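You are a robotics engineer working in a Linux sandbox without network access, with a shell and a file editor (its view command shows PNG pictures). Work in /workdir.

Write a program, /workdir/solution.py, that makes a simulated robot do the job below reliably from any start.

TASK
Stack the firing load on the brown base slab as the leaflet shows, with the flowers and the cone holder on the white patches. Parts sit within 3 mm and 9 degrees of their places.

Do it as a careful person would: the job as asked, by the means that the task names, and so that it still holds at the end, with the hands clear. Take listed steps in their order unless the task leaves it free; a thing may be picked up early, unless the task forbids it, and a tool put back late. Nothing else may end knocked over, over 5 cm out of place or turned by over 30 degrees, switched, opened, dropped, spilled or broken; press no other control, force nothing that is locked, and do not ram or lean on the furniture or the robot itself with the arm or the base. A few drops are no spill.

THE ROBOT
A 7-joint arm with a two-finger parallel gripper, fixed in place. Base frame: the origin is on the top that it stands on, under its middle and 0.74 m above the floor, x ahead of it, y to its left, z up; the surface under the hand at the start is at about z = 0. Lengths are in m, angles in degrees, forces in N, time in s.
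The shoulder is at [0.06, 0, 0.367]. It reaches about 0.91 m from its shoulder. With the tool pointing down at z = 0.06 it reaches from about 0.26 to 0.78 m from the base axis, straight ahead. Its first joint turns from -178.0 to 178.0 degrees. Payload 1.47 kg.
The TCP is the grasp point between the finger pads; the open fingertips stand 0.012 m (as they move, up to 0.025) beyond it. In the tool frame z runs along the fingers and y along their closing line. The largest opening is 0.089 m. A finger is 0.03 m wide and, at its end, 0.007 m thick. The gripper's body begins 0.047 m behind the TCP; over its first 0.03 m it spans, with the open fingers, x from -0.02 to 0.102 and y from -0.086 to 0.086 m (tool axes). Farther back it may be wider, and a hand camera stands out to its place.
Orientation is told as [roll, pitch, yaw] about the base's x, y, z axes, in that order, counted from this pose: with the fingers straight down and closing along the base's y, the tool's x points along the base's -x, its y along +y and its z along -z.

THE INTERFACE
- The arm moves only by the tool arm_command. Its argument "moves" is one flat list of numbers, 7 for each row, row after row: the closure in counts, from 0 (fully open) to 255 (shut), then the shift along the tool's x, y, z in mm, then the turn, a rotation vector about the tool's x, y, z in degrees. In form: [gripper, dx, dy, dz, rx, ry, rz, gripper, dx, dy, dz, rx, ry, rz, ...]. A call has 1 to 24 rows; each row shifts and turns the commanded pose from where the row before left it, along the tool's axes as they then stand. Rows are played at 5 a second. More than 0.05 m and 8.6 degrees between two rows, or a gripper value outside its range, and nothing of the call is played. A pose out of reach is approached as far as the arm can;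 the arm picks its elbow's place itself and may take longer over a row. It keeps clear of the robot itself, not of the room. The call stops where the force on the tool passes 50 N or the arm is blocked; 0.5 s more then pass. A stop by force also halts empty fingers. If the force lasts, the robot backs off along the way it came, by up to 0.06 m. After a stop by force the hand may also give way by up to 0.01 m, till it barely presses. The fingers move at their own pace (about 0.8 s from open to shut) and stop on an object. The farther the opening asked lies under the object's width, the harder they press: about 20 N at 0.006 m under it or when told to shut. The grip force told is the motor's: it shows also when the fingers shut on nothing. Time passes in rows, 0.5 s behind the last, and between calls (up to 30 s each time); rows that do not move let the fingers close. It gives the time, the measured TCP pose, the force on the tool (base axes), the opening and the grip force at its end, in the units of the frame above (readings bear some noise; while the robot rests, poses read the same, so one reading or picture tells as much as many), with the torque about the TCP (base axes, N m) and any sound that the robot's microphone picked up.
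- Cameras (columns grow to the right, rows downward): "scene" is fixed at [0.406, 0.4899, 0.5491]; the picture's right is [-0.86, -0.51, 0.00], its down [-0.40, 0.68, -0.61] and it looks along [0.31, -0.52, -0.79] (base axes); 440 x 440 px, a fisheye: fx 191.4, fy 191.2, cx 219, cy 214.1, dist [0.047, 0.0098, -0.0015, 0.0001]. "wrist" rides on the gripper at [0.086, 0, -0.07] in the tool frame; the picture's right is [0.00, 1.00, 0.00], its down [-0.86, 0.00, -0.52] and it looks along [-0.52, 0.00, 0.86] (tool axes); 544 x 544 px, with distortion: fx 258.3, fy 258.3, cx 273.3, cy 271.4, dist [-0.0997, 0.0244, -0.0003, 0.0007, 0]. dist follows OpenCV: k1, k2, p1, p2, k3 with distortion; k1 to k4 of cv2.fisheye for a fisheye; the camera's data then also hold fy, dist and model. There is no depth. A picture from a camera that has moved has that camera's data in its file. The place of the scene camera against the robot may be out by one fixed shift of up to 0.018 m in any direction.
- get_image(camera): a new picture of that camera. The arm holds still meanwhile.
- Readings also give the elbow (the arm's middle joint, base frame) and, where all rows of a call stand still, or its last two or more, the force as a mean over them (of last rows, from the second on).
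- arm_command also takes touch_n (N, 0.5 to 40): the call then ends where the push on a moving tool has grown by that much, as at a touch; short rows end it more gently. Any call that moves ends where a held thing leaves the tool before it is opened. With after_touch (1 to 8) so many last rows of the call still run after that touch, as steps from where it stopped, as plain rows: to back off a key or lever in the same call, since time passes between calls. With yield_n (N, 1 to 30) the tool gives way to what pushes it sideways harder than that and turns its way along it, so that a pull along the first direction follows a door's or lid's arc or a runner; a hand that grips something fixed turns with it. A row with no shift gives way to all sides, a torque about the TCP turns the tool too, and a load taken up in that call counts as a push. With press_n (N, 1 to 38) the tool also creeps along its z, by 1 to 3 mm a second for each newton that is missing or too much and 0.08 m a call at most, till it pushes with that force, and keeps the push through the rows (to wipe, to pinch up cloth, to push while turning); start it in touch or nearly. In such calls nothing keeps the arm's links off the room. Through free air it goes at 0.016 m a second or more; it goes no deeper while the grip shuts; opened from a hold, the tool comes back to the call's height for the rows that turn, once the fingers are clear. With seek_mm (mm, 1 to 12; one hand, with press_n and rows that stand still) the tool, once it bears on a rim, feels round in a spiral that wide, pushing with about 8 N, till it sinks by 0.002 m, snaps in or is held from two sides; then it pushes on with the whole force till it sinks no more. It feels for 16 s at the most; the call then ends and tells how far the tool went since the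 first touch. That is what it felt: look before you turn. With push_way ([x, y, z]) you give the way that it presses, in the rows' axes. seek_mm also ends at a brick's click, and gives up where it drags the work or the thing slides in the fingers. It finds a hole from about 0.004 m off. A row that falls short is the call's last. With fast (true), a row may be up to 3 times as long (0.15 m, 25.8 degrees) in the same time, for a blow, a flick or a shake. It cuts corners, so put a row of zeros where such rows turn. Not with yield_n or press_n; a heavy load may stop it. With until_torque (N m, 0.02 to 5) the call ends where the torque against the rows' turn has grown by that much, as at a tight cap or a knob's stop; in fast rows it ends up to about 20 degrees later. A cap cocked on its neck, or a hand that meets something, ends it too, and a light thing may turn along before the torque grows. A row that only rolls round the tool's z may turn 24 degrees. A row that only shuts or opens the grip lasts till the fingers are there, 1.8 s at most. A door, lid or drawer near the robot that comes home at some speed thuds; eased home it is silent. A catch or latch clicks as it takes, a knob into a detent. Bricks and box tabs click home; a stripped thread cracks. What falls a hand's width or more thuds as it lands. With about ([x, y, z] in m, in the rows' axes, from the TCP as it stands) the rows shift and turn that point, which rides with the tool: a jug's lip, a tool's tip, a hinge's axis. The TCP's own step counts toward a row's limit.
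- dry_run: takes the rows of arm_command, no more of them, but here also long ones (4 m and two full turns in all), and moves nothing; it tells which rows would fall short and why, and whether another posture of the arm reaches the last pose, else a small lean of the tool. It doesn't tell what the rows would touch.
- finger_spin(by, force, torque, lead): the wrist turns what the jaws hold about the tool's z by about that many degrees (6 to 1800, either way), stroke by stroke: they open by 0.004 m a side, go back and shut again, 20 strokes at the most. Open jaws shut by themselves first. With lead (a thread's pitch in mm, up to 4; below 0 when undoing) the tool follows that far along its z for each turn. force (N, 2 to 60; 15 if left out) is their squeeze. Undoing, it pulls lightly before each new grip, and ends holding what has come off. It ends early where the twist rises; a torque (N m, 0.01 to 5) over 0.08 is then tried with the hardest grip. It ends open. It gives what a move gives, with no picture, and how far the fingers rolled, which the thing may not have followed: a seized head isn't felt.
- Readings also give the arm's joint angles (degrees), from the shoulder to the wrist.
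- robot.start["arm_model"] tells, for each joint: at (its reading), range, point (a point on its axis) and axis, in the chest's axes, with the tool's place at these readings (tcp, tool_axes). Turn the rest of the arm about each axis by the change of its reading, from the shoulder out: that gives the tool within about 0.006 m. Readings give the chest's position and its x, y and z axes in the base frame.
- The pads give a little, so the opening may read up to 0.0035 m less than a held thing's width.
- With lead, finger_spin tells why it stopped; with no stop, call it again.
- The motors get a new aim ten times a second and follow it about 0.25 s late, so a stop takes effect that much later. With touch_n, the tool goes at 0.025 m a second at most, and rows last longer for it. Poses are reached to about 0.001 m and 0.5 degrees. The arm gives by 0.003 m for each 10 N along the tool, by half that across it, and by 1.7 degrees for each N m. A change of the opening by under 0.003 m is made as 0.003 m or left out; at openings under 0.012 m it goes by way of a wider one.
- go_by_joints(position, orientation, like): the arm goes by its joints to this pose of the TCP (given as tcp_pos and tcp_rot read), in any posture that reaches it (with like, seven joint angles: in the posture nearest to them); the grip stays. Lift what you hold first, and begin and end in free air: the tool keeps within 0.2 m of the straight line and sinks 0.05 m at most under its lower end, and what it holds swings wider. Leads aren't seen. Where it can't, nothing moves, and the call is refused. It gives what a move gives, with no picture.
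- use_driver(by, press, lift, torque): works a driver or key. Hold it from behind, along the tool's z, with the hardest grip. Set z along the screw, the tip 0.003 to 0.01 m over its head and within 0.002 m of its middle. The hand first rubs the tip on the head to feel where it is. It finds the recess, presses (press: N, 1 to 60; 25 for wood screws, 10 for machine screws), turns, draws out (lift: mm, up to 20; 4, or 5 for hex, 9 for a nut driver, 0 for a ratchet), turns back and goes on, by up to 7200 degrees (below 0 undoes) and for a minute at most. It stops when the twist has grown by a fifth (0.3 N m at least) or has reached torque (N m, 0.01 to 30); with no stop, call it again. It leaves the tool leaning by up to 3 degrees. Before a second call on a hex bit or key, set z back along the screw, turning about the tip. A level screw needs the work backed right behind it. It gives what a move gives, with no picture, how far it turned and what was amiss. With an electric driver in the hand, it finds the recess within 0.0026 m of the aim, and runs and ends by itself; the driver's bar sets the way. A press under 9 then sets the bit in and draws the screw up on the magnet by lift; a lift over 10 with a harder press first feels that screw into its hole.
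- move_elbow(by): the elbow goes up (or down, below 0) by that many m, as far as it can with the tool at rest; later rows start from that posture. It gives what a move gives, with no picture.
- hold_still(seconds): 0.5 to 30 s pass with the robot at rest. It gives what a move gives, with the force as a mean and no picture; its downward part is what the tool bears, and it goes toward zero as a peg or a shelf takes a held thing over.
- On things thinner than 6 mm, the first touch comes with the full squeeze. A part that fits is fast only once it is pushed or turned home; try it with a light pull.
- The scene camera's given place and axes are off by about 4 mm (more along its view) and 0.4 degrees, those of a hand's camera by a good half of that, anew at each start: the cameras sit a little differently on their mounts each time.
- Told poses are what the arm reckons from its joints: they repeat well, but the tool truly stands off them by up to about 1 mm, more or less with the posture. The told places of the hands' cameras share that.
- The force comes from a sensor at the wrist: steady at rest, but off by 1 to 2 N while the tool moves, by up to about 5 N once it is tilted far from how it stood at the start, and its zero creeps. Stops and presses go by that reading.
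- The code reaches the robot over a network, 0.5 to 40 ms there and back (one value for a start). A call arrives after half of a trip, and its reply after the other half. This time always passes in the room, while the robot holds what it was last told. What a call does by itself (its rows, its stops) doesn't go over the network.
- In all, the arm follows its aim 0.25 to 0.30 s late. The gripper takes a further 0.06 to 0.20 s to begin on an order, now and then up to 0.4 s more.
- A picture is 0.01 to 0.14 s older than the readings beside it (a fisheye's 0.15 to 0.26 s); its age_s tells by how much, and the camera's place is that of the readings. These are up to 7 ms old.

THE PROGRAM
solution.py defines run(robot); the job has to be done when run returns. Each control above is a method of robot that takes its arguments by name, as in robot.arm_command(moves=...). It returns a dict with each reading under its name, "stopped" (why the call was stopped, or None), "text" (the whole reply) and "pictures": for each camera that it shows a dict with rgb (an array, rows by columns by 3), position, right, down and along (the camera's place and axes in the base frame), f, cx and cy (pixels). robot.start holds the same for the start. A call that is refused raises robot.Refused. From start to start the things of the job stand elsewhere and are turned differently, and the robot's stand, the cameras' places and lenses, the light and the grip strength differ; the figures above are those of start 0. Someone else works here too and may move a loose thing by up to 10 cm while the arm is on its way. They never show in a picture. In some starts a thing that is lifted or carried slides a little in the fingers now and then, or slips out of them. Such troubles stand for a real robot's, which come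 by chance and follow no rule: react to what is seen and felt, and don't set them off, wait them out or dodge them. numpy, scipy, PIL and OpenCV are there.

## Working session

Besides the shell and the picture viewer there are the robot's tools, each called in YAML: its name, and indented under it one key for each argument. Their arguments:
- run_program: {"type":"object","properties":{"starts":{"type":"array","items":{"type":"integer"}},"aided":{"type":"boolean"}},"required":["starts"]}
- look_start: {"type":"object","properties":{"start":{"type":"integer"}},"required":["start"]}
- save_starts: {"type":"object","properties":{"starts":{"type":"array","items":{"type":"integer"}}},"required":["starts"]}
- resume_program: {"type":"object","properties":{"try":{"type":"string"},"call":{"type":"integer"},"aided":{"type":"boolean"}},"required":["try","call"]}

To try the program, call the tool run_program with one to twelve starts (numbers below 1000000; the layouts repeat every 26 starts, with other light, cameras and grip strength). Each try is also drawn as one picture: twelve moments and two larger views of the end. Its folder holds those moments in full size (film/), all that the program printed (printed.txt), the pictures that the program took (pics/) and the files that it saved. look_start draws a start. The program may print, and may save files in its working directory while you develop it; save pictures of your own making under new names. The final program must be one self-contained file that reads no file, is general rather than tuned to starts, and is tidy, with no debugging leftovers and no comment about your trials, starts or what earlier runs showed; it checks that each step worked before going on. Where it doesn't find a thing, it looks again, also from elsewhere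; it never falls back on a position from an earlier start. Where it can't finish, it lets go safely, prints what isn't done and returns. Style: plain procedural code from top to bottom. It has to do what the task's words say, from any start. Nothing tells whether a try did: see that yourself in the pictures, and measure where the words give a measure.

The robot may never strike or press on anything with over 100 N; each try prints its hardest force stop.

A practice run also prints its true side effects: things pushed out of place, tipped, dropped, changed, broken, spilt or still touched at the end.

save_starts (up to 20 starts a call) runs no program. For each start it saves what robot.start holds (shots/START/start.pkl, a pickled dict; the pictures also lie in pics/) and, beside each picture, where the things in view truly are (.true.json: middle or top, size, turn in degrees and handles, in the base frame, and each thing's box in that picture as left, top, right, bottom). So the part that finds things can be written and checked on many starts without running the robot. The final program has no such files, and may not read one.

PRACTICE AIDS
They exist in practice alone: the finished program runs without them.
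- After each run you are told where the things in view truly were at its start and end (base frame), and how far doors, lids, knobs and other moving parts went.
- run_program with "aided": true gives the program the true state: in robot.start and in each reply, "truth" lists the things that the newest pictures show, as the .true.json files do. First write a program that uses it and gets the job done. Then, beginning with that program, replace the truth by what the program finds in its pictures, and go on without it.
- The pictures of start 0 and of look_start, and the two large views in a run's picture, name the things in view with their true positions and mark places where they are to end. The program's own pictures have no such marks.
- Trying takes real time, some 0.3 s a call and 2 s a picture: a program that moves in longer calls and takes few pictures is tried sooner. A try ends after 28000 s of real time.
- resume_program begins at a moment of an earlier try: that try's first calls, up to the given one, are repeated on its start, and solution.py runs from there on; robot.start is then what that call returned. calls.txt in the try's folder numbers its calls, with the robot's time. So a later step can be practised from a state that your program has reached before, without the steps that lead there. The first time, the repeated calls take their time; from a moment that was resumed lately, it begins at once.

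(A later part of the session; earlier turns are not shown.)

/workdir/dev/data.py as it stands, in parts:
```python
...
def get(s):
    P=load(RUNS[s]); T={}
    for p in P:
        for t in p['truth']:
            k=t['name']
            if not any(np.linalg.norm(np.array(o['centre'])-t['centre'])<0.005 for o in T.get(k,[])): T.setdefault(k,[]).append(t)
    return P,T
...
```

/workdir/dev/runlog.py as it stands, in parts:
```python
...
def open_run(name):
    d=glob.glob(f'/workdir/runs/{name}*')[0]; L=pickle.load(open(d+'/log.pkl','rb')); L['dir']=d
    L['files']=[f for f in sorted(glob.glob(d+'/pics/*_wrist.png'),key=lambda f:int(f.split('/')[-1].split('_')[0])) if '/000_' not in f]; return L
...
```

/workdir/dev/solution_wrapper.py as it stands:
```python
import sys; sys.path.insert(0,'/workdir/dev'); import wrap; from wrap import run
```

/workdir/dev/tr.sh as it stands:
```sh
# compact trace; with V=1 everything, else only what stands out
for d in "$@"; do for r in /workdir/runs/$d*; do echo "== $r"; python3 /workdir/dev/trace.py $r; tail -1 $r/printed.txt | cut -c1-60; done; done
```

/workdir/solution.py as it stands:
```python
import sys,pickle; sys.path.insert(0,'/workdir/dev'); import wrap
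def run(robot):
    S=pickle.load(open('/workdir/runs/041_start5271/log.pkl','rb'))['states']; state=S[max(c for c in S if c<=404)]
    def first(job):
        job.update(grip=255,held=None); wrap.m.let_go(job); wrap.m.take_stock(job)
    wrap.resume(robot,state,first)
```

```bash
cd /workdir/dev; cp solution_wrapper.py ../solution.py; cat > t_hist.py <<'E'
from runlog import *
L=open_run(sys.argv[1]); last=None
for n in sorted(L['truth']):
    c=sorted((tuple(round(1000*x) for x in t['centre']),t.get('tilt'),t.get('yaw')) for t in L['truth'][n] or [] if sys.argv[2] in t['name'])
    if c and c!=last and (len(sys.argv)<4 or int(sys.argv[3])<=n<=int(sys.argv[4])): print(n,c); last=c
E
python t_hist.py 041_start5246 holder 1 45; python t_hist.py 041_start5246 rose 1 60; V=1 sh tr.sh 041_start5246 | sed -n 4,17p | cut -c1-260
```

```text
1 [((704, 25, 20), 0, 135.0)]
25 [((661, 73, 20), 0, 136.0)]
1 [((460, 157, 30), 0, 135.0)]
21 [((551, -46, 78), 0, 138.0)]
22 [((554, -47, 48), 0, 138.0)]
44 [((552, -48, 77), 0, -90.0)]
45 [((551, -48, 48), 0, -90.0)]
62 p19 study rose s0.89 tilt 0
62 p19 rose [459 156 30] y-228 p-0; rose s0.84/26 [-0.2 -0.1]; w43.7; hand s0.80 [0.6 1.3 0.]; slab s0.81 [0.4 -0.5]; gap 0.1 [0.8 0.]; slab s0.72 [0. -0.3]; rose s0.89/30 [0.8 0.1]; off [-0.5 -0.6]
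82 p22 CHECK slab s0.87 [-0.2 0.6]; rose s0.87 [0.2 -0.4]
89 p24 holder [703 26 19] y-225 p-0; holder s0.21 [3.3 2.6]; REQ ('hold_still', '', [0.7038, 0.0252, 0.1054], [1.1, 0.2, -0.2], 0.036)
94 p25 ## Setback: the holder is not where it was seen
113 p31 survey 19
113 p31 CHECK slab s0.89 [0. -0.1]; rose s0.72 [-0.1 -1.2]
137 p39 survey 19
146 p42 study rose s0.83 tilt 0
146 p42 rose [554 -48 48] y-57 p-0; rose s0.91/28 [-0.3 0.1]; w45.3; hand s0.88 [-0.4 -0. 0.]; slab s0.85 [-0.5 -1.]; gap 0.3 [-0.3 0.]; slab s0.84 [0.1 0.4]; rose s0.98/30 [-0.6 0.2]; off [0.6 0.2]
166 p45 CHECK slab s0.88 [0.5 0.3]; rose s0.94 [0.7 -0.7]
173 p47 holder [661 74 19] y-44 p-0; holder s0.88 [-0.3 0.5]; w26.0; hand s0.49 [0. 0. 0.]; slab s0.83 [0.1 0.5]; gap 1.7 [1. 0.]; slab s0.87 [-0.2 0.2]; holder s0.92 [0.1 -0.1]; off [-0.2 0.]
193 p50 green [481 255 41] y-225 p12; green s0.85 [0.1 -0.8]; w13.9; hand s0.72 [-0.1 0. 0.]; holder s0.90 [0.5 -1.5]; gap -0.2 [1.1 0.1]; holder s0.93 [0. 0.3]; green s0.83 [1.3 -1.4]; off [-2.6 0.3]
214 p53 tall [606 193 56] y-115 p-0; tall s0.71 [0.2 0.3]; w24.8; SET DOWN [483.9 118.6 12.] tilt 0; hand s0.49 [0. 0. 0.]; gap 0.1 [0. 0.2]
```

run_program:
  starts: [5231,5243,1040,1041,1042,1043,1045,1047,1048,1051,1054,1055]
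  aided: true

```text
start 5231: the program ran to its end; ended at 840 s after 547 calls; force stops 0; side effects: none; picture: runs/043_start5231/film.png
truly, at the start (base frame, m): kiln base slab middle [0.54, 0.008, 0.026], turned 134.0 degrees; tall kiln prop middle [0.352, 0.157, 0.056], turned 3.0 degrees; tall kiln prop middle [0.183, 0.206, 0.056], turned 120.0 degrees; tall kiln prop middle [0.221, 0.187, 0.056], turned 134.0 degrees; kiln shelf board middle [0.787, -0.1, 0.029], turned 134.0 degrees; short kiln prop middle [0.206, 0.091, 0.012], turned 135.0 degrees; short kiln prop middle [0.306, 0.206, 0.047], turned 65.0 degrees; short kiln prop middle [0.275, 0.239, 0.047], turned 134.0 degrees; kiln shelf board middle [0.669, -0.215, 0.029], turned 134.0 degrees; unfired rose middle [0.392, 0.234, 0.03], turned 134.0 degrees; unfired dahlia middle [0.357, 0.374, 0.028], turned 159.0 degrees; unfired peony middle [0.428, -0.038, 0.03], turned -32.0 degrees; cone holder middle [0.667, 0.057, 0.02], turned 168.0 degrees; green firing cone middle [0.413, 0.331, 0.041], turned 134.0 degrees; white firing cone middle [0.51, 0.23, 0.041], turned 134.0 degrees; blue firing cone middle [0.462, 0.28, 0.041], turned 134.0 degrees
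truly, at the end (base frame, m): kiln base slab middle [0.54, 0.008, 0.026], turned 134.0 degrees; tall kiln prop middle [0.524, 0.092, 0.074], turned -147.0 degrees; tall kiln prop middle [0.624, -0.011, 0.074], turned -94.0 degrees; kiln shelf board middle [0.54, 0.007, 0.166], turned 134.0 degrees; short kiln prop middle [0.524, 0.092, 0.144], turned 71.0 degrees; short kiln prop middle [0.624, -0.012, 0.144], turned 64.0 degrees; short kiln prop middle [0.504, -0.027, 0.144], turned 148.0 degrees; kiln shelf board middle [0.54, 0.008, 0.105], turned 134.0 degrees; unfired rose middle [0.48, 0.029, 0.048], turned -168.0 degrees; unfired dahlia middle [0.565, -0.043, 0.125], turned 161.0 degrees; unfired peony middle [0.491, 0.034, 0.127], turned -30.0 degrees; cone holder middle [0.571, 0.037, 0.038], turned 135.0 degrees; blue firing cone middle [0.551, 0.058, 0.063], turned 135.0 degrees; kiln ware board middle [0.554, 0.022, 0.012], turned 134.0 degrees; firing load leaflet middle [0.362, -0.199, 0.133], turned 134.0 degrees
Setback: the board slipped out of the fingers
calls 547 pics 105 1678s {'arm_command': 577, 'go_by_joints': 248, 'hold_still': 105, 'get_image': 84}

start 5243: the program ran to its end; ended at 784 s after 497 calls; force stops 0; side effects: none; picture: runs/043_start5243/film.png
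truly, at the start (base frame, m): kiln base slab middle [0.612, -0.067, 0.026], turned 135.0 degrees; tall kiln prop middle [0.631, 0.105, 0.056], turned 152.0 degrees; tall kiln prop middle [0.318, 0.071, 0.056], turned 9.0 degrees; tall kiln prop middle [0.252, 0.13, 0.056], turned -160.0 degrees; kiln shelf board middle [0.861, -0.171, 0.029], turned 135.0 degrees; short kiln prop middle [0.271, 0.251, 0.013], turned -133.0 degrees; short kiln prop middle [0.453, 0.333, 0.047], turned -47.0 degrees; short kiln prop middle [0.363, 0.087, 0.047], turned 133.0 degrees; kiln shelf board middle [0.745, -0.288, 0.029], turned 135.0 degrees; unfired rose middle [0.475, 0.169, 0.03], turned -83.0 degrees; unfired dahlia middle [0.376, 0.228, 0.028], turned 150.0 degrees; unfired peony middle [0.441, -0.042, 0.03], turned 71.0 degrees; cone holder middle [0.701, 0.011, 0.02], turned 162.0 degrees; green firing cone middle [0.479, 0.253, 0.041], turned 135.0 degrees; white firing cone middle [0.578, 0.154, 0.041], turned 135.0 degrees; blue firing cone middle [0.529, 0.204, 0.041], turned 135.0 degrees
truly, at the end (base frame, m): kiln base slab middle [0.612, -0.067, 0.026], turned 135.0 degrees; tall kiln prop middle [0.577, -0.102, 0.074], turned 161.0 degrees; kiln shelf board middle [0.612, -0.066, 0.105], turned 135.0 degrees; short kiln prop middle [0.577, -0.102, 0.144], turned -62.0 degrees; short kiln prop middle [0.697, -0.084, 0.144], turned -170.0 degrees; kiln shelf board middle [0.612, -0.067, 0.166], turned 135.0 degrees; unfired rose middle [0.552, -0.048, 0.048], turned -46.0 degrees; cone holder middle [0.642, -0.037, 0.038], turned 135.0 degrees; blue firing cone middle [0.622, -0.017, 0.063], turned 135.0 degrees; kiln ware board middle [0.626, -0.053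, 0.012], turned 135.0 degrees; firing load leaflet middle [0.437, -0.274, 0.133], turned 136.0 degrees
calls 497 pics 92 1645s {'arm_command': 558, 'go_by_joints': 216, 'hold_still': 97, 'get_image': 73}

start 1040: the program ran to its end; ended at 877 s after 546 calls; force stops 0; side effects: none; picture: runs/043_start1040/film.png
truly, at the start (base frame, m): kiln base slab middle [0.562, -0.016, 0.026], turned -43.0 degrees; tall kiln prop middle [0.482, -0.117, 0.056], turned -102.0 degrees; tall kiln prop middle [0.348, 0.187, 0.056], turned 81.0 degrees; tall kiln prop middle [0.295, 0.234, 0.056], turned -99.0 degrees; kiln shelf board middle [0.791, -0.1, 0.029], turned 135.0 degrees; short kiln prop middle [0.282, 0.081, 0.047], turned -109.0 degrees; short kiln prop middle [0.387, 0.404, 0.047], turned -93.0 degrees; short kiln prop middle [0.259, 0.141, 0.047], turned -28.0 degrees; kiln shelf board middle [0.674, -0.217, 0.029], turned 135.0 degrees; unfired rose middle [0.389, 0.227, 0.03], turned 135.0 degrees; unfired dahlia middle [0.308, 0.326, 0.028], turned 4.0 degrees; unfired peony middle [0.577, 0.199, 0.03], turned -107.0 degrees; cone holder middle [0.633, 0.096, 0.02], turned 135.0 degrees; green firing cone middle [0.408, 0.324, 0.041], turned 135.0 degrees; white firing cone middle [0.507, 0.225, 0.041], turned 135.0 degrees; blue firing cone middle [0.458, 0.274, 0.041], turned 135.0 degrees
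truly, at the end (base frame, m): kiln base slab middle [0.562, -0.016, 0.026], turned -43.0 degrees; tall kiln prop middle [0.478, -0.002, 0.074], turned -91.0 degrees; kiln shelf board middle [0.562, -0.017, 0.166], turned -43.0 degrees; short kiln prop middle [0.596, 0.02, 0.144], turned 98.0 degrees; short kiln prop middle [0.478, -0.002, 0.144], turned 151.0 degrees; kiln shelf board middle [0.563, -0.016, 0.105], turned -43.0 degrees; unfired rose middle [0.622, -0.034, 0.048], turned -1.0 degrees; unfired dahlia middle [0.535, 0.033, 0.125], turned -73.0 degrees; unfired peony middle [0.614, -0.04, 0.127], turned -179.0 degrees; cone holder middle [0.535, -0.047, 0.038], turned -43.0 degrees; blue firing cone middle [0.556, -0.067, 0.063], turned -42.0 degrees; kiln ware board middle [0.555, 0.018, 0.012], turned 135.0 degrees; firing load leaflet middle [0.373, -0.206, 0.133], turned 135.0 degrees
Setback: the holder slipped out of the fingers
calls 546 pics 108 1823s {'arm_command': 570, 'go_by_joints': 272, 'hold_still': 105, 'get_image': 88}

start 1041: the simulator could not run this start; take another

start 1042: the program ran to its end; ended at 769 s after 499 calls; force stops 0; side effects: none; picture: runs/043_start1042/film.png
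truly, at the start (base frame, m): kiln base slab middle [0.628, -0.076, 0.026], turned 142.0 degrees; tall kiln prop middle [0.509, -0.128, 0.056], turned 27.0 degrees; tall kiln prop middle [0.441, 0.303, 0.056], turned 140.0 degrees; tall kiln prop middle [0.293, 0.175, 0.056], turned -116.0 degrees; kiln shelf board middle [0.855, -0.172, 0.029], turned 135.0 degrees; short kiln prop middle [0.263, -0.002, 0.013], turned -50.0 degrees; short kiln prop middle [0.348, 0.089, 0.047], turned -2.0 degrees; short kiln prop middle [0.389, 0.144, 0.047], turned -120.0 degrees; kiln shelf board middle [0.738, -0.288, 0.029], turned 135.0 degrees; unfired rose middle [0.442, 0.174, 0.03], turned -135.0 degrees; unfired dahlia middle [0.381, 0.223, 0.028], turned -80.0 degrees; unfired peony middle [0.516, 0.133, 0.03], turned -131.0 degrees; cone holder middle [0.643, 0.088, 0.02], turned 159.0 degrees; green firing cone middle [0.477, 0.255, 0.041], turned 135.0 degrees; white firing cone middle [0.575, 0.155, 0.041], turned 135.0 degrees; blue firing cone middle [0.526, 0.205, 0.041], turned 135.0 degrees
truly, at the end (base frame, m): kiln base slab middle [0.628, -0.076, 0.026], turned 142.0 degrees; tall kiln prop middle [0.714, -0.084, 0.074], turned 149.0 degrees; tall kiln prop middle [0.601, 0.005, 0.074], turned -147.0 degrees; kiln shelf board middle [0.628, -0.076, 0.105], turned 142.0 degrees; short kiln prop middle [0.6, 0.005, 0.144], turned -178.0 degrees; short kiln prop middle [0.714, -0.084, 0.144], turned 8.0 degrees; short kiln prop middle [0.597, -0.116, 0.144], turned -125.0 degrees; kiln shelf board middle [0.628, -0.076, 0.166], turned 142.0 degrees; unfired rose middle [0.567, -0.065, 0.048], turned -53.0 degrees; unfired dahlia middle [0.66, -0.124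, 0.125], turned -60.0 degrees; unfired peony middle [0.574, -0.057, 0.127], turned -103.0 degrees; cone holder middle [0.653, -0.043, 0.038], turned 141.0 degrees; green firing cone middle [0.676, -0.061, 0.063], turned 141.0 degrees; white firing cone middle [0.653, -0.043, 0.063], turned 141.0 degrees; blue firing cone middle [0.63, -0.025, 0.063], turned 141.0 degrees; kiln ware board middle [0.621, -0.052, 0.012], turned 135.0 degrees
calls 499 pics 92 1665s {'arm_command': 561, 'go_by_joints': 200, 'hold_still': 93, 'get_image': 72}

start 1043: the program ran to its end; ended at 785 s after 497 calls; force stops 0; side effects: none; picture: runs/043_start1043/film.png
truly, at the start (base frame, m): kiln base slab middle [0.612, -0.067, 0.026], turned 135.0 degrees; tall kiln prop middle [0.644, -0.215, 0.056], turned 89.0 degrees; tall kiln prop middle [0.35, 0.046, 0.056], turned 135.0 degrees; tall kiln prop middle [0.322, 0.099, 0.056], turned 94.0 degrees; kiln shelf board middle [0.861, -0.171, 0.029], turned 135.0 degrees; short kiln prop middle [0.564, -0.209, 0.047], turned 122.0 degrees; short kiln prop middle [0.431, 0.126, 0.047], turned -163.0 degrees; short kiln prop middle [0.37, 0.149, 0.047], turned 160.0 degrees; kiln shelf board middle [0.745, -0.288, 0.029], turned 135.0 degrees; unfired rose middle [0.454, 0.318, 0.03], turned 139.0 degrees; unfired dahlia middle [0.476, 0.18, 0.028], turned -39.0 degrees; unfired peony middle [0.259, 0.219, 0.021], turned 93.0 degrees; cone holder middle [0.69, 0.043, 0.02], turned -158.0 degrees; green firing cone middle [0.479, 0.253, 0.041], turned 135.0 degrees; white firing cone middle [0.578, 0.154, 0.041], turned 135.0 degrees; blue firing cone middle [0.529, 0.204, 0.041], turned 135.0 degrees
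truly, at the end (base frame, m): kiln base slab middle [0.612, -0.067, 0.026], turned 135.0 degrees; tall kiln prop middle [0.577, -0.103, 0.074], turned 94.0 degrees; kiln shelf board middle [0.612, -0.067, 0.105], turned 135.0 degrees; short kiln prop middle [0.577, -0.103, 0.144], turned 122.0 degrees; short kiln prop middle [0.696, -0.085, 0.144], turned -125.0 degrees; kiln shelf board middle [0.612, -0.067, 0.166], turned 135.0 degrees; unfired rose middle [0.553, -0.048, 0.048], turned 148.0 degrees; unfired dahlia middle [0.638, -0.118, 0.125], turned -95.0 degrees; unfired peony middle [0.561, -0.041, 0.127], turned -95.0 degrees; cone holder middle [0.642, -0.037, 0.038], turned 135.0 degrees; blue firing cone middle [0.62, -0.017, 0.063], turned 135.0 degrees; kiln ware board middle [0.626, -0.053, 0.012], turned 135.0 degrees; firing load leaflet middle [0.425, -0.258, 0.133], turned 133.0 degrees
calls 497 pics 92 1688s {'arm_command': 570, 'go_by_joints': 194, 'hold_still': 106, 'get_image': 77}

start 1045: the program ran to its end; ended at 755 s after 501 calls; force stops 0; side effects: none; picture: runs/043_start1045/film.png
truly, at the start (base frame, m): kiln base slab middle [0.54, 0.008, 0.026], turned 134.0 degrees; tall kiln prop middle [0.352, 0.157, 0.056], turned 3.0 degrees; tall kiln prop middle [0.183, 0.206, 0.056], turned 120.0 degrees; tall kiln prop middle [0.221, 0.187, 0.056], turned 134.0 degrees; kiln shelf board middle [0.787, -0.1, 0.029], turned 134.0 degrees; short kiln prop middle [0.206, 0.091, 0.012], turned 135.0 degrees; short kiln prop middle [0.306, 0.206, 0.047], turned 65.0 degrees; short kiln prop middle [0.275, 0.239, 0.047], turned 134.0 degrees; kiln shelf board middle [0.669, -0.215, 0.029], turned 134.0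 degrees; unfired rose middle [0.392, 0.234, 0.03], turned 134.0 degrees; unfired dahlia middle [0.357, 0.374, 0.028], turned 159.0 degrees; unfired peony middle [0.428, -0.038, 0.03], turned -32.0 degrees; cone holder middle [0.667, 0.057, 0.02], turned 168.0 degrees; white firing cone middle [0.51, 0.23, 0.041], turned 134.0 degrees; blue firing cone middle [0.462, 0.28, 0.041], turned 134.0 degrees; firing load leaflet middle [0.362, -0.199, 0.133], turned 134.0 degrees
truly, at the end (base frame, m): kiln base slab middle [0.54, 0.008, 0.026], turned 134.0 degrees; tall kiln prop middle [0.524, 0.092, 0.074], turned -135.0 degrees; kiln shelf board middle [0.54, 0.008, 0.166], turned 134.0 degrees; short kiln prop middle [0.523, 0.092, 0.144], turned -21.0 degrees; short kiln prop middle [0.624, -0.011, 0.144], turned 114.0 degrees; short kiln prop middle [0.505, -0.026, 0.144], turned 124.0 degrees; kiln shelf board middle [0.54, 0.007, 0.105], turned 134.0 degrees; unfired rose middle [0.48, 0.029, 0.048], turned -161.0 degrees; cone holder middle [0.571, 0.038, 0.038], turned 133.0 degrees; blue firing cone middle [0.55, 0.058, 0.063], turned 132.0 degrees; kiln ware board middle [0.554, 0.022, 0.012], turned 134.0 degrees; firing load leaflet middle [0.362, -0.199, 0.133], turned 134.0 degrees
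calls 501 pics 92 1588s {'arm_command': 540, 'go_by_joints': 196, 'hold_still': 96, 'get_image': 75}

start 1047: the program ran to its end; ended at 824 s after 499 calls; force stops 0; side effects: none; picture: runs/043_start1047/film.png
truly, at the start (base frame, m): kiln base slab middle [0.61, -0.065, 0.026], turned 135.0 degrees; tall kiln prop middle [0.638, 0.137, 0.056], turned 156.0 degrees; tall kiln prop middle [0.269, 0.147, 0.056], turned -41.0 degrees; tall kiln prop middle [0.344, 0.138, 0.056], turned 44.0 degrees; kiln shelf board middle [0.86, -0.169, 0.029], turned 135.0 degrees; short kiln prop middle [0.547, 0.237, 0.047], turned 150.0 degrees; short kiln prop middle [0.33, 0.05, 0.047], turned 10.0 degrees; short kiln prop middle [0.336, 0.217, 0.047], turned 79.0 degrees; kiln shelf board middle [0.744, -0.285, 0.029], turned 135.0 degrees; unfired rose middle [0.458, 0.158, 0.03], turned 135.0 degrees; unfired dahlia middle [0.426, 0.301, 0.028], turned -137.0 degrees; unfired peony middle [0.563, -0.192, 0.03], turned 38.0 degrees; cone holder middle [0.75, -0.027, 0.02], turned 151.0 degrees; green firing cone middle [0.477, 0.255, 0.041], turned 135.0 degrees; white firing cone middle [0.577, 0.156, 0.041], turned 135.0 degrees; blue firing cone middle [0.527, 0.205, 0.041], turned 135.0 degrees
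truly, at the end (base frame, m): kiln base slab middle [0.61, -0.065, 0.026], turned 135.0 degrees; tall kiln prop middle [0.576, -0.101, 0.074], turned -144.0 degrees; kiln shelf board middle [0.611, -0.065, 0.105], turned 135.0 degrees; short kiln prop middle [0.695, -0.082, 0.144], turned -146.0 degrees; short kiln prop middle [0.576, -0.1, 0.144], turned -119.0 degrees; kiln shelf board middle [0.611, -0.065, 0.166], turned 135.0 degrees; unfired rose middle [0.552, -0.045, 0.048], turned 120.0 degrees; unfired dahlia middle [0.636, -0.116, 0.125], turned -77.0 degrees; unfired peony middle [0.561, -0.039, 0.127], turned 15.0 degrees; cone holder middle [0.641, -0.034, 0.038], turned 135.0 degrees; white firing cone middle [0.641, -0.035, 0.063], turned 135.0 degrees; blue firing cone middle [0.62, -0.014, 0.063], turned 135.0 degrees; kiln ware board middle [0.624, -0.051, 0.012], turned 135.0 degrees; firing load leaflet middle [0.405, -0.244, 0.133], turned 132.0 degrees
Setback: the fingers did not get round the holder
calls 499 pics 95 1775s {'arm_command': 537, 'go_by_joints': 267, 'hold_still': 99, 'get_image': 78}

start 1048: the program ran to its end; ended at 807 s after 508 calls; force stops 0; side effects: none; picture: runs/043_start1048/film.png
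truly, at the start (base frame, m): kiln base slab middle [0.48, 0.385, 0.026], turned 180.0 degrees; tall kiln prop middle [0.255, 0.48, 0.056], turned 67.0 degrees; tall kiln prop middle [0.084, 0.302, 0.056], turned -36.0 degrees; tall kiln prop middle [0.209, 0.422, 0.056], turned 90.0 degrees; kiln shelf board middle [0.73, 0.488, 0.029], turned 180.0 degrees; short kiln prop middle [0.606, 0.469, 0.047], turned 20.0 degrees; short kiln prop middle [0.194, 0.309, 0.047], turned -23.0 degrees; short kiln prop middle [0.203, 0.261, 0.047], turned 32.0 degrees; kiln shelf board middle [0.73, 0.323, 0.029], turned 180.0 degrees; unfired rose middle [0.086, 0.545, 0.03], turned 26.0 degrees; unfired dahlia middle [0.082, 0.43, 0.028], turned -131.0 degrees; unfired peony middle [0.328, 0.46, 0.03], turned -34.0 degrees; cone holder middle [0.48, 0.515, 0.02], turned -180.0 degrees; green firing cone middle [0.16, 0.518, 0.041], turned 180.0 degrees; white firing cone middle [0.3, 0.518, 0.041], turned 180.0 degrees; blue firing cone middle [0.23, 0.518, 0.041], turned 180.0 degrees
truly, at the end (base frame, m): kiln base slab middle [0.48, 0.385, 0.026], turned 180.0 degrees; kiln shelf board middle [0.48, 0.385, 0.105], turned 180.0 degrees; short kiln prop middle [0.48, 0.335, 0.144], turned 23.0 degrees; short kiln prop middle [0.552, 0.432, 0.144], turned -17.0 degrees; short kiln prop middle [0.408, 0.432, 0.144], turned 43.0 degrees; kiln shelf board middle [0.48, 0.385, 0.166], turned 180.0 degrees; unfired rose middle [0.427, 0.357, 0.048], turned 36.0 degrees; unfired peony middle [0.427, 0.367, 0.127], turned -55.0 degrees; cone holder middle [0.48, 0.428, 0.038], turned 180.0 degrees; blue firing cone middle [0.451, 0.428, 0.063], turned 180.0 degrees; kiln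 ware board middle [0.48, 0.405, 0.012], turned 180.0 degrees; firing load leaflet middle [0.516, 0.113, 0.133], turned 179.0 degrees
calls 508 pics 93 1722s {'arm_command': 588, 'go_by_joints': 203, 'hold_still': 99, 'get_image': 78}

start 1051: the program ran to its end; ended at 887 s after 546 calls; force stops 0; side effects: none; picture: runs/043_start1051/film.png
truly, at the start (base frame, m): kiln base slab middle [0.458, 0.45, 0.026], turned -176.0 degrees; tall kiln prop middle [0.277, 0.344, 0.056], turned -58.0 degrees; tall kiln prop middle [0.102, 0.391, 0.056], turned -8.0 degrees; tall kiln prop middle [0.04, 0.541, 0.056], turned 125.0 degrees; kiln shelf board middle [0.68, 0.538, 0.029], turned 180.0 degrees; short kiln prop middle [0.359, 0.578, 0.047], turned -170.0 degrees; short kiln prop middle [0.093, 0.603, 0.047], turned -93.0 degrees; short kiln prop middle [0.059, 0.375, 0.047], turned -81.0 degrees; kiln shelf board middle [0.68, 0.373, 0.029], turned 180.0 degrees; unfired rose middle [0.163, 0.366, 0.03], turned 72.0 degrees; unfired dahlia middle [0.08, 0.485, 0.028], turned 180.0 degrees; unfired peony middle [0.279, 0.461, 0.03], turned -5.0 degrees; cone holder middle [0.43, 0.565, 0.02], turned -180.0 degrees; green firing cone middle [0.11, 0.568, 0.041], turned 180.0 degrees; white firing cone middle [0.25, 0.568, 0.041], turned 180.0 degrees; blue firing cone middle [0.18, 0.568, 0.041], turned 180.0 degrees
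truly, at the end (base frame, m): kiln base slab middle [0.458, 0.45, 0.026], turned -176.0 degrees; kiln shelf board middle [0.458, 0.45, 0.105], turned -176.0 degrees; short kiln prop middle [0.462, 0.4, 0.144], turned -167.0 degrees; short kiln prop middle [0.527, 0.502, 0.144], turned -43.0 degrees; kiln shelf board middle [0.458, 0.45, 0.166], turned -176.0 degrees; unfired rose middle [0.406, 0.419, 0.048], turned 98.0 degrees; unfired peony middle [0.406, 0.428, 0.127], turned 75.0 degrees; cone holder middle [0.456, 0.493, 0.038], turned -176.0 degrees; blue firing cone middle [0.427, 0.49, 0.063], turned -177.0 degrees; kiln ware board middle [0.43, 0.455, 0.012], turned 180.0 degrees; firing load leaflet middle [0.526, 0.163, 0.133], turned 177.0 degrees
Setback: the board slipped out of the fingers
calls 546 pics 105 1798s {'arm_command': 614, 'go_by_joints': 246, 'hold_still': 110, 'get_image': 80}

start 1054: the program ran to its end; ended at 712 s after 442 calls; force stops 0; side effects: none; picture: runs/043_start1054/film.png
truly, at the start (base frame, m): kiln base slab middle [0.436, -0.438, 0.026], turned 89.0 degrees; tall kiln prop middle [0.304, -0.231, 0.056], turned -136.0 degrees; tall kiln prop middle [0.363, -0.154, 0.056], turned -157.0 degrees; tall kiln prop middle [0.319, -0.03, 0.056], turned -126.0 degrees; kiln shelf board middle [0.534, -0.69, 0.029], turned 89.0 degrees; short kiln prop middle [0.6, -0.437, 0.047], turned 180.0 degrees; short kiln prop middle [0.535, -0.147, 0.047], turned -21.0 degrees; short kiln prop middle [0.317, -0.131, 0.047], turned 146.0 degrees; kiln shelf board middle [0.369, -0.687, 0.029], turned 89.0 degrees; unfired rose middle [0.577, -0.035, 0.03], turned 130.0 degrees; unfired dahlia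 middle [0.452, -0.158, 0.028], turned 92.0 degrees; unfired peony middle [0.323, -0.356, 0.03], turned 37.0 degrees; cone holder middle [0.543, -0.516, 0.02], turned 73.0 degrees; green firing cone middle [0.575, -0.121, 0.041], turned 89.0 degrees; white firing cone middle [0.572, -0.261, 0.041], turned 89.0 degrees; blue firing cone middle [0.574, -0.191, 0.041], turned 89.0 degrees
truly, at the end (base frame, m): kiln base slab middle [0.436, -0.438, 0.026], turned 89.0 degrees; tall kiln prop middle [0.482, -0.511, 0.074], turned -138.0 degrees; tall kiln prop middle [0.386, -0.437, 0.074], turned -159.0 degrees; kiln shelf board middle [0.436, -0.438, 0.105], turned 89.0 degrees; short kiln prop middle [0.482, -0.511, 0.144], turned -141.0 degrees; short kiln prop middle [0.387, -0.437, 0.144], turned -19.0 degrees; kiln shelf board middle [0.437, -0.438, 0.166], turned 89.0 degrees; cone holder middle [0.479, -0.44, 0.038], turned 89.0 degrees; white firing cone middle [0.478, -0.44, 0.063], turned 89.0 degrees; blue firing cone middle [0.479, -0.411, 0.063], turned 89.0 degrees; kiln ware board middle [0.456, -0.439, 0.012], turned 89.0 degrees; firing load leaflet middle [0.172, -0.377, 0.133], turned 90.0 degrees
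calls 442 pics 82 1571s {'arm_command': 516, 'go_by_joints': 186, 'hold_still': 88, 'get_image': 66}

start 1055: the program ran to its end; ended at 739 s after 460 calls; force stops 0; side effects: none; picture: runs/043_start1055/film.png
truly, at the start (base frame, m): kiln base slab middle [0.43, 0.435, 0.026], turned 180.0 degrees; tall kiln prop middle [0.29, 0.494, 0.056], turned -135.0 degrees; tall kiln prop middle [0.046, 0.404, 0.056], turned -3.0 degrees; tall kiln prop middle [0.13, 0.512, 0.056], turned -85.0 degrees; kiln shelf board middle [0.68, 0.538, 0.029], turned 180.0 degrees; short kiln prop middle [0.499, 0.296, 0.047], turned 55.0 degrees; short kiln prop middle [0.103, 0.314, 0.047], turned -76.0 degrees; short kiln prop middle [0.109, 0.363, 0.047], turned -157.0 degrees; kiln shelf board middle [0.68, 0.373, 0.029], turned 180.0 degrees; unfired rose middle [0.026, 0.317, 0.03], turned -154.0 degrees; unfired dahlia middle [0.028, 0.462, 0.028], turned 112.0 degrees; unfired peony middle [0.189, 0.472, 0.03], turned -84.0 degrees; cone holder middle [0.494, 0.567, 0.02], turned -165.0 degrees; green firing cone middle [0.11, 0.568, 0.041], turned 180.0 degrees; white firing cone middle [0.25, 0.568, 0.041], turned 180.0 degrees; blue firing cone middle [0.18, 0.568, 0.041], turned 180.0 degrees
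truly, at the end (base frame, m): kiln base slab middle [0.43, 0.435, 0.026], turned 180.0 degrees; tall kiln prop middle [0.359, 0.482, 0.074], turned -11.0 degrees; tall kiln prop middle [0.502, 0.482, 0.074], turned -83.0 degrees; kiln shelf board middle [0.431, 0.435, 0.105], turned 180.0 degrees; short kiln prop middle [0.502, 0.482, 0.144], turned 66.0 degrees; short kiln prop middle [0.358, 0.482, 0.144], turned -58.0 degrees; short kiln prop middle [0.43, 0.385, 0.144], turned -125.0 degrees; kiln shelf board middle [0.43, 0.435, 0.166], turned 180.0 degrees; unfired rose middle [0.374, 0.407, 0.048], turned -64.0 degrees; unfired peony middle [0.378, 0.417, 0.127], turned -65.0 degrees; cone holder middle [0.431, 0.477, 0.038], turned -180.0 degrees; blue firing cone middle [0.402, 0.477, 0.063], turned 180.0 degrees; kiln ware board middle [0.43, 0.455, 0.012], turned 180.0 degrees; firing load leaflet middle [0.43, 0.17, 0.133], turned 180.0 degrees
calls 460 pics 87 1596s {'arm_command': 539, 'go_by_joints': 183, 'hold_still': 91, 'get_image': 67}
```

```bash
cd /workdir/dev; python score.py 043 | cut -c1-170; sh tr.sh 043_start5231 043_start1040 043_start1047 043_start1051 043_start1055| cut -c1-240
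```

```text
043_start1040 ro 1.5 ho 1.5 gr 0.6 wh 0.4 bl 1.2 ta 0.8 ta 0.8 ta 0.7 bo 1.0 da 1.0 pe 0.7 sh 0.8 sh 0.8 sh 0.7 bo 1.0
043_start1042 ro 1.2 ho 1.0 gr 0.7 wh 0.9 bl 1.1 ta 0.3 ta 0.5 ta 0.6 bo 0.0 da 0.9 pe 0.6 sh 0.7 sh 0.5 sh 0.8 bo 0.0
043_start1043 ro 0.3 ho 0.4 gr 0.1 wh 0.7 bl 1.0 ta 0.7 ta 0.5 ta 0.2 bo 0.0 da 0.5 pe 0.6 sh 0.7 sh 0.5 sh 0.8 bo 0.0
043_start1045 ro 1.9 ho 1.1 gr 0.2 wh 0.1 bl 0.1y2 ta 0.4 ta 0.4 ta 0.5 bo 1.0 da 0.7 pe 0.6 sh 1.2 sh 0.4 sh 1.1 bo 0.0
043_start1047 ro 1.2 ho 1.8 gr 2.2 wh 1.6 bl 1.4 ta 1.4 ta 1.0 ta 0.8 bo 1.0 da 0.5 pe 2.0 sh 1.4 sh 1.0 sh 0.8 bo 1.0
043_start1048 ro 2.0 ho 1.0 gr 1.3 wh 0.2 bl 1.2 ta 0.0 ta 0.1 ta 0.1 bo 0.0 da 1.0 pe 1.0 sh 0.0 sh 0.1 sh 0.1 bo 0.0
043_start1051 ro 1.2 ho 1.3 gr 0.9 wh 0.8 bl 0.7 ta 0.3 ta 0.4 ta 0.2 bo 0.0 da 1.0 pe 0.8 sh 0.7 sh 0.4 sh 0.8 bo 0.0
043_start1054 ro 1.1 ho 1.6 gr 1.3 wh 1.3 bl 1.4 ta 0.1 ta 0.4 ta 0.7 bo 0.0 da 1.0 pe 1.2 sh 1.0 sh 0.4 sh 0.7 bo 1.0
043_start1055 ro 1.0 ho 1.0 gr 1.3 wh 1.3 bl 1.1 ta 0.0 ta 0.1 ta 1.0 bo 1.0 da 1.4 pe 2.0 sh 0.0 sh 0.1 sh 0.1 bo 0.0
043_start5231 ro 1.9 ho 0.8 gr 0.8 wh 0.1 bl 1.0 ta 0.7 ta 0.3 ta 0.5 bo 0.0 da 0.6 pe 1.5 sh 0.3 sh 0.8 sh 0.5 bo 1.0
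043_start5243 ro 1.3 ho 0.4 gr 1.0 wh 0.7 bl 1.0 ta 0.5 ta 0.7 ta 0.9 bo 1.0 da 0.5 pe 0.4 sh 0.5 sh 1.1 sh 0.9 bo 0.0
== /workdir/runs/043_start5231
52 p16 mount [0.91, -0.15, -3.36, -0.06, -0.13, 0.19]
52 p16 survey short prop L 0.70 19
ro C ho
109 p27 green [415 332 41] y-227 p-0; off [-1.6 0.1]
wh bl C ta ta
221 p44 tall [183 207 56] y-154 p24; THERE? False [[2, 2, 2, 3, 3, 3, 2]]
C C bo da pe C sh sh
405 p78 study short prop s0.88 tilt 90
405 p78 short [206 91 13] y-135 p30 lying; SET DOWN [322.2 277.7 24.4] tilt 90
435 p83 study short prop s0.87 tilt 91
435 p83 short [352 259 25] y-211 p30 lying; SET DOWN [611. 120.4 12.] tilt 0
sh C bo
491 p91 STOP arm_command stopped in row 2: the held thing left the tool
491 p91 ## Setback: the board slipped out of the fingers
511 p97 survey 19
C C bo
calls 547 pics 105 1678s {'arm_command': 577, 'go_by_joints'
== /workdir/runs/043_start1040
52 p16 mount [-1.19, 0.4, -5.03, -0.07, 0.02, -0.02]
52 p16 survey 19
ro C ho
99 p25 STOP arm_command stopped in row 3: the held thing left the tool
99 p25 ## Setback: the holder slipped out of the fingers
119 p31 survey 19
C C
131 p35 holder [632 96 19] y-45 p-0; gap 3.1 [0.8 -0.1]
gr wh bl C ta ta ta C bo
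322 p67 dahlia [307 326 28] y-206 p-0; dahlia s0.89/25 [-0.2 -2.3]
343 p70 CHECK AGAIN
da pe
400 p81 CHECK AGAIN
pe C pe C sh sh sh C
523 p104 board [791 -100 28] y-225 p-12; hand s0.98 [-1.2 -0.1 -0.8] ry3.0
calls 546 pics 108 1823s {'arm_command': 570, 'go_by_joints'
== /workdir/runs/043_start1047
52 p16 mount [0.53, 0.6, -0.3, -0.31, 0.18, -0.24]
52 p16 survey 19
ro C
91 p24 holder [750 -27 19] y-209 p-0; REQ ('arm_command', '', [0.7517, -0.0269, 0.0528], [0.2, 0.0, 0.4], 0.0357)
99 p25 ## Setback: the fingers did not get round the holder
118 p31 survey 19
C C ho
150 p38 green [480 257 41] y-226 p-0; off [-1.7 -0.6]
wh
192 p44 short [548 238 47] y-126 p-0; SET DOWN [483.1 120.6 12.] tilt 0
bl C ta ta ta C
308 p62 board [861 -168 28] y-225 p-42; tall s0.83 [0.2 -2.6]; tall s0.88/25 [0.7 -2.1]; tall s0.81 [0.9 -2.4]
322 p64 REFUSED go_by_joints it found no way there; nothing moved [-0.6 16.5 -0.3 126.4 -82.1 27.9 116.8]
da pe C
409 p80 short [336 218 47] y-27 p-0; off [-1.8 -0.1]
sh sh C bo
calls 499 pics 95 1775s {'arm_command': 537, 'go_by_joints':
== /workdir/runs/043_start1051
52 p16 mount [0.11, -2.07, -0.9, -0.17, 0.1, -0.0]
52 p16 survey 19
62 p19 rose [162 366 30] y-67 p-0; rose s0.80/30 [0.8 2.3]
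83 p22 CHECK AGAIN
ro C ho
136 p32 short [93 604 47] y-73 p-0; SET DOWN [189.5 476. 12.] tilt 0
gr wh bl C ta ta ta C
295 p56 board [680 538 28] y-172 p-42;
da
363 p69 peony [275 461 30] y29 p-0; peony s0.78/15 [2.6 -0.5]; hand s0.82 [4. -1.5 0.]
C da C
413 p79 short [359 578 47] y-119 p-0; off [1.2 1.2]
sh sh C bo
491 p91 STOP arm_command stopped in row 2: the held thing left the tool
491 p91 ## Setback: the board slipped out of the fingers
511 p97 survey 19
C C bo
calls 546 pics 105 1798s {'arm_command': 614, 'go_by_joints'
== /workdir/runs/043_start1055
52 p16 mount [-0.58, 2.15, -4.03, -0.08, 0.16, -0.16]
52 p16 survey 19
ro C ho gr wh bl C ta ta ta C
250 p49 board [680 538 28] y-172 p-42;
264 p51 REFUSED go_by_joints it found no way there; nothing moved [59.2 18.7 -0.2 119.6 -67.5 38.3 113.2]
da pe C da C sh sh sh C bo
calls 460 pics 87 1596s {'arm_command': 539, 'go_by_joints':
```

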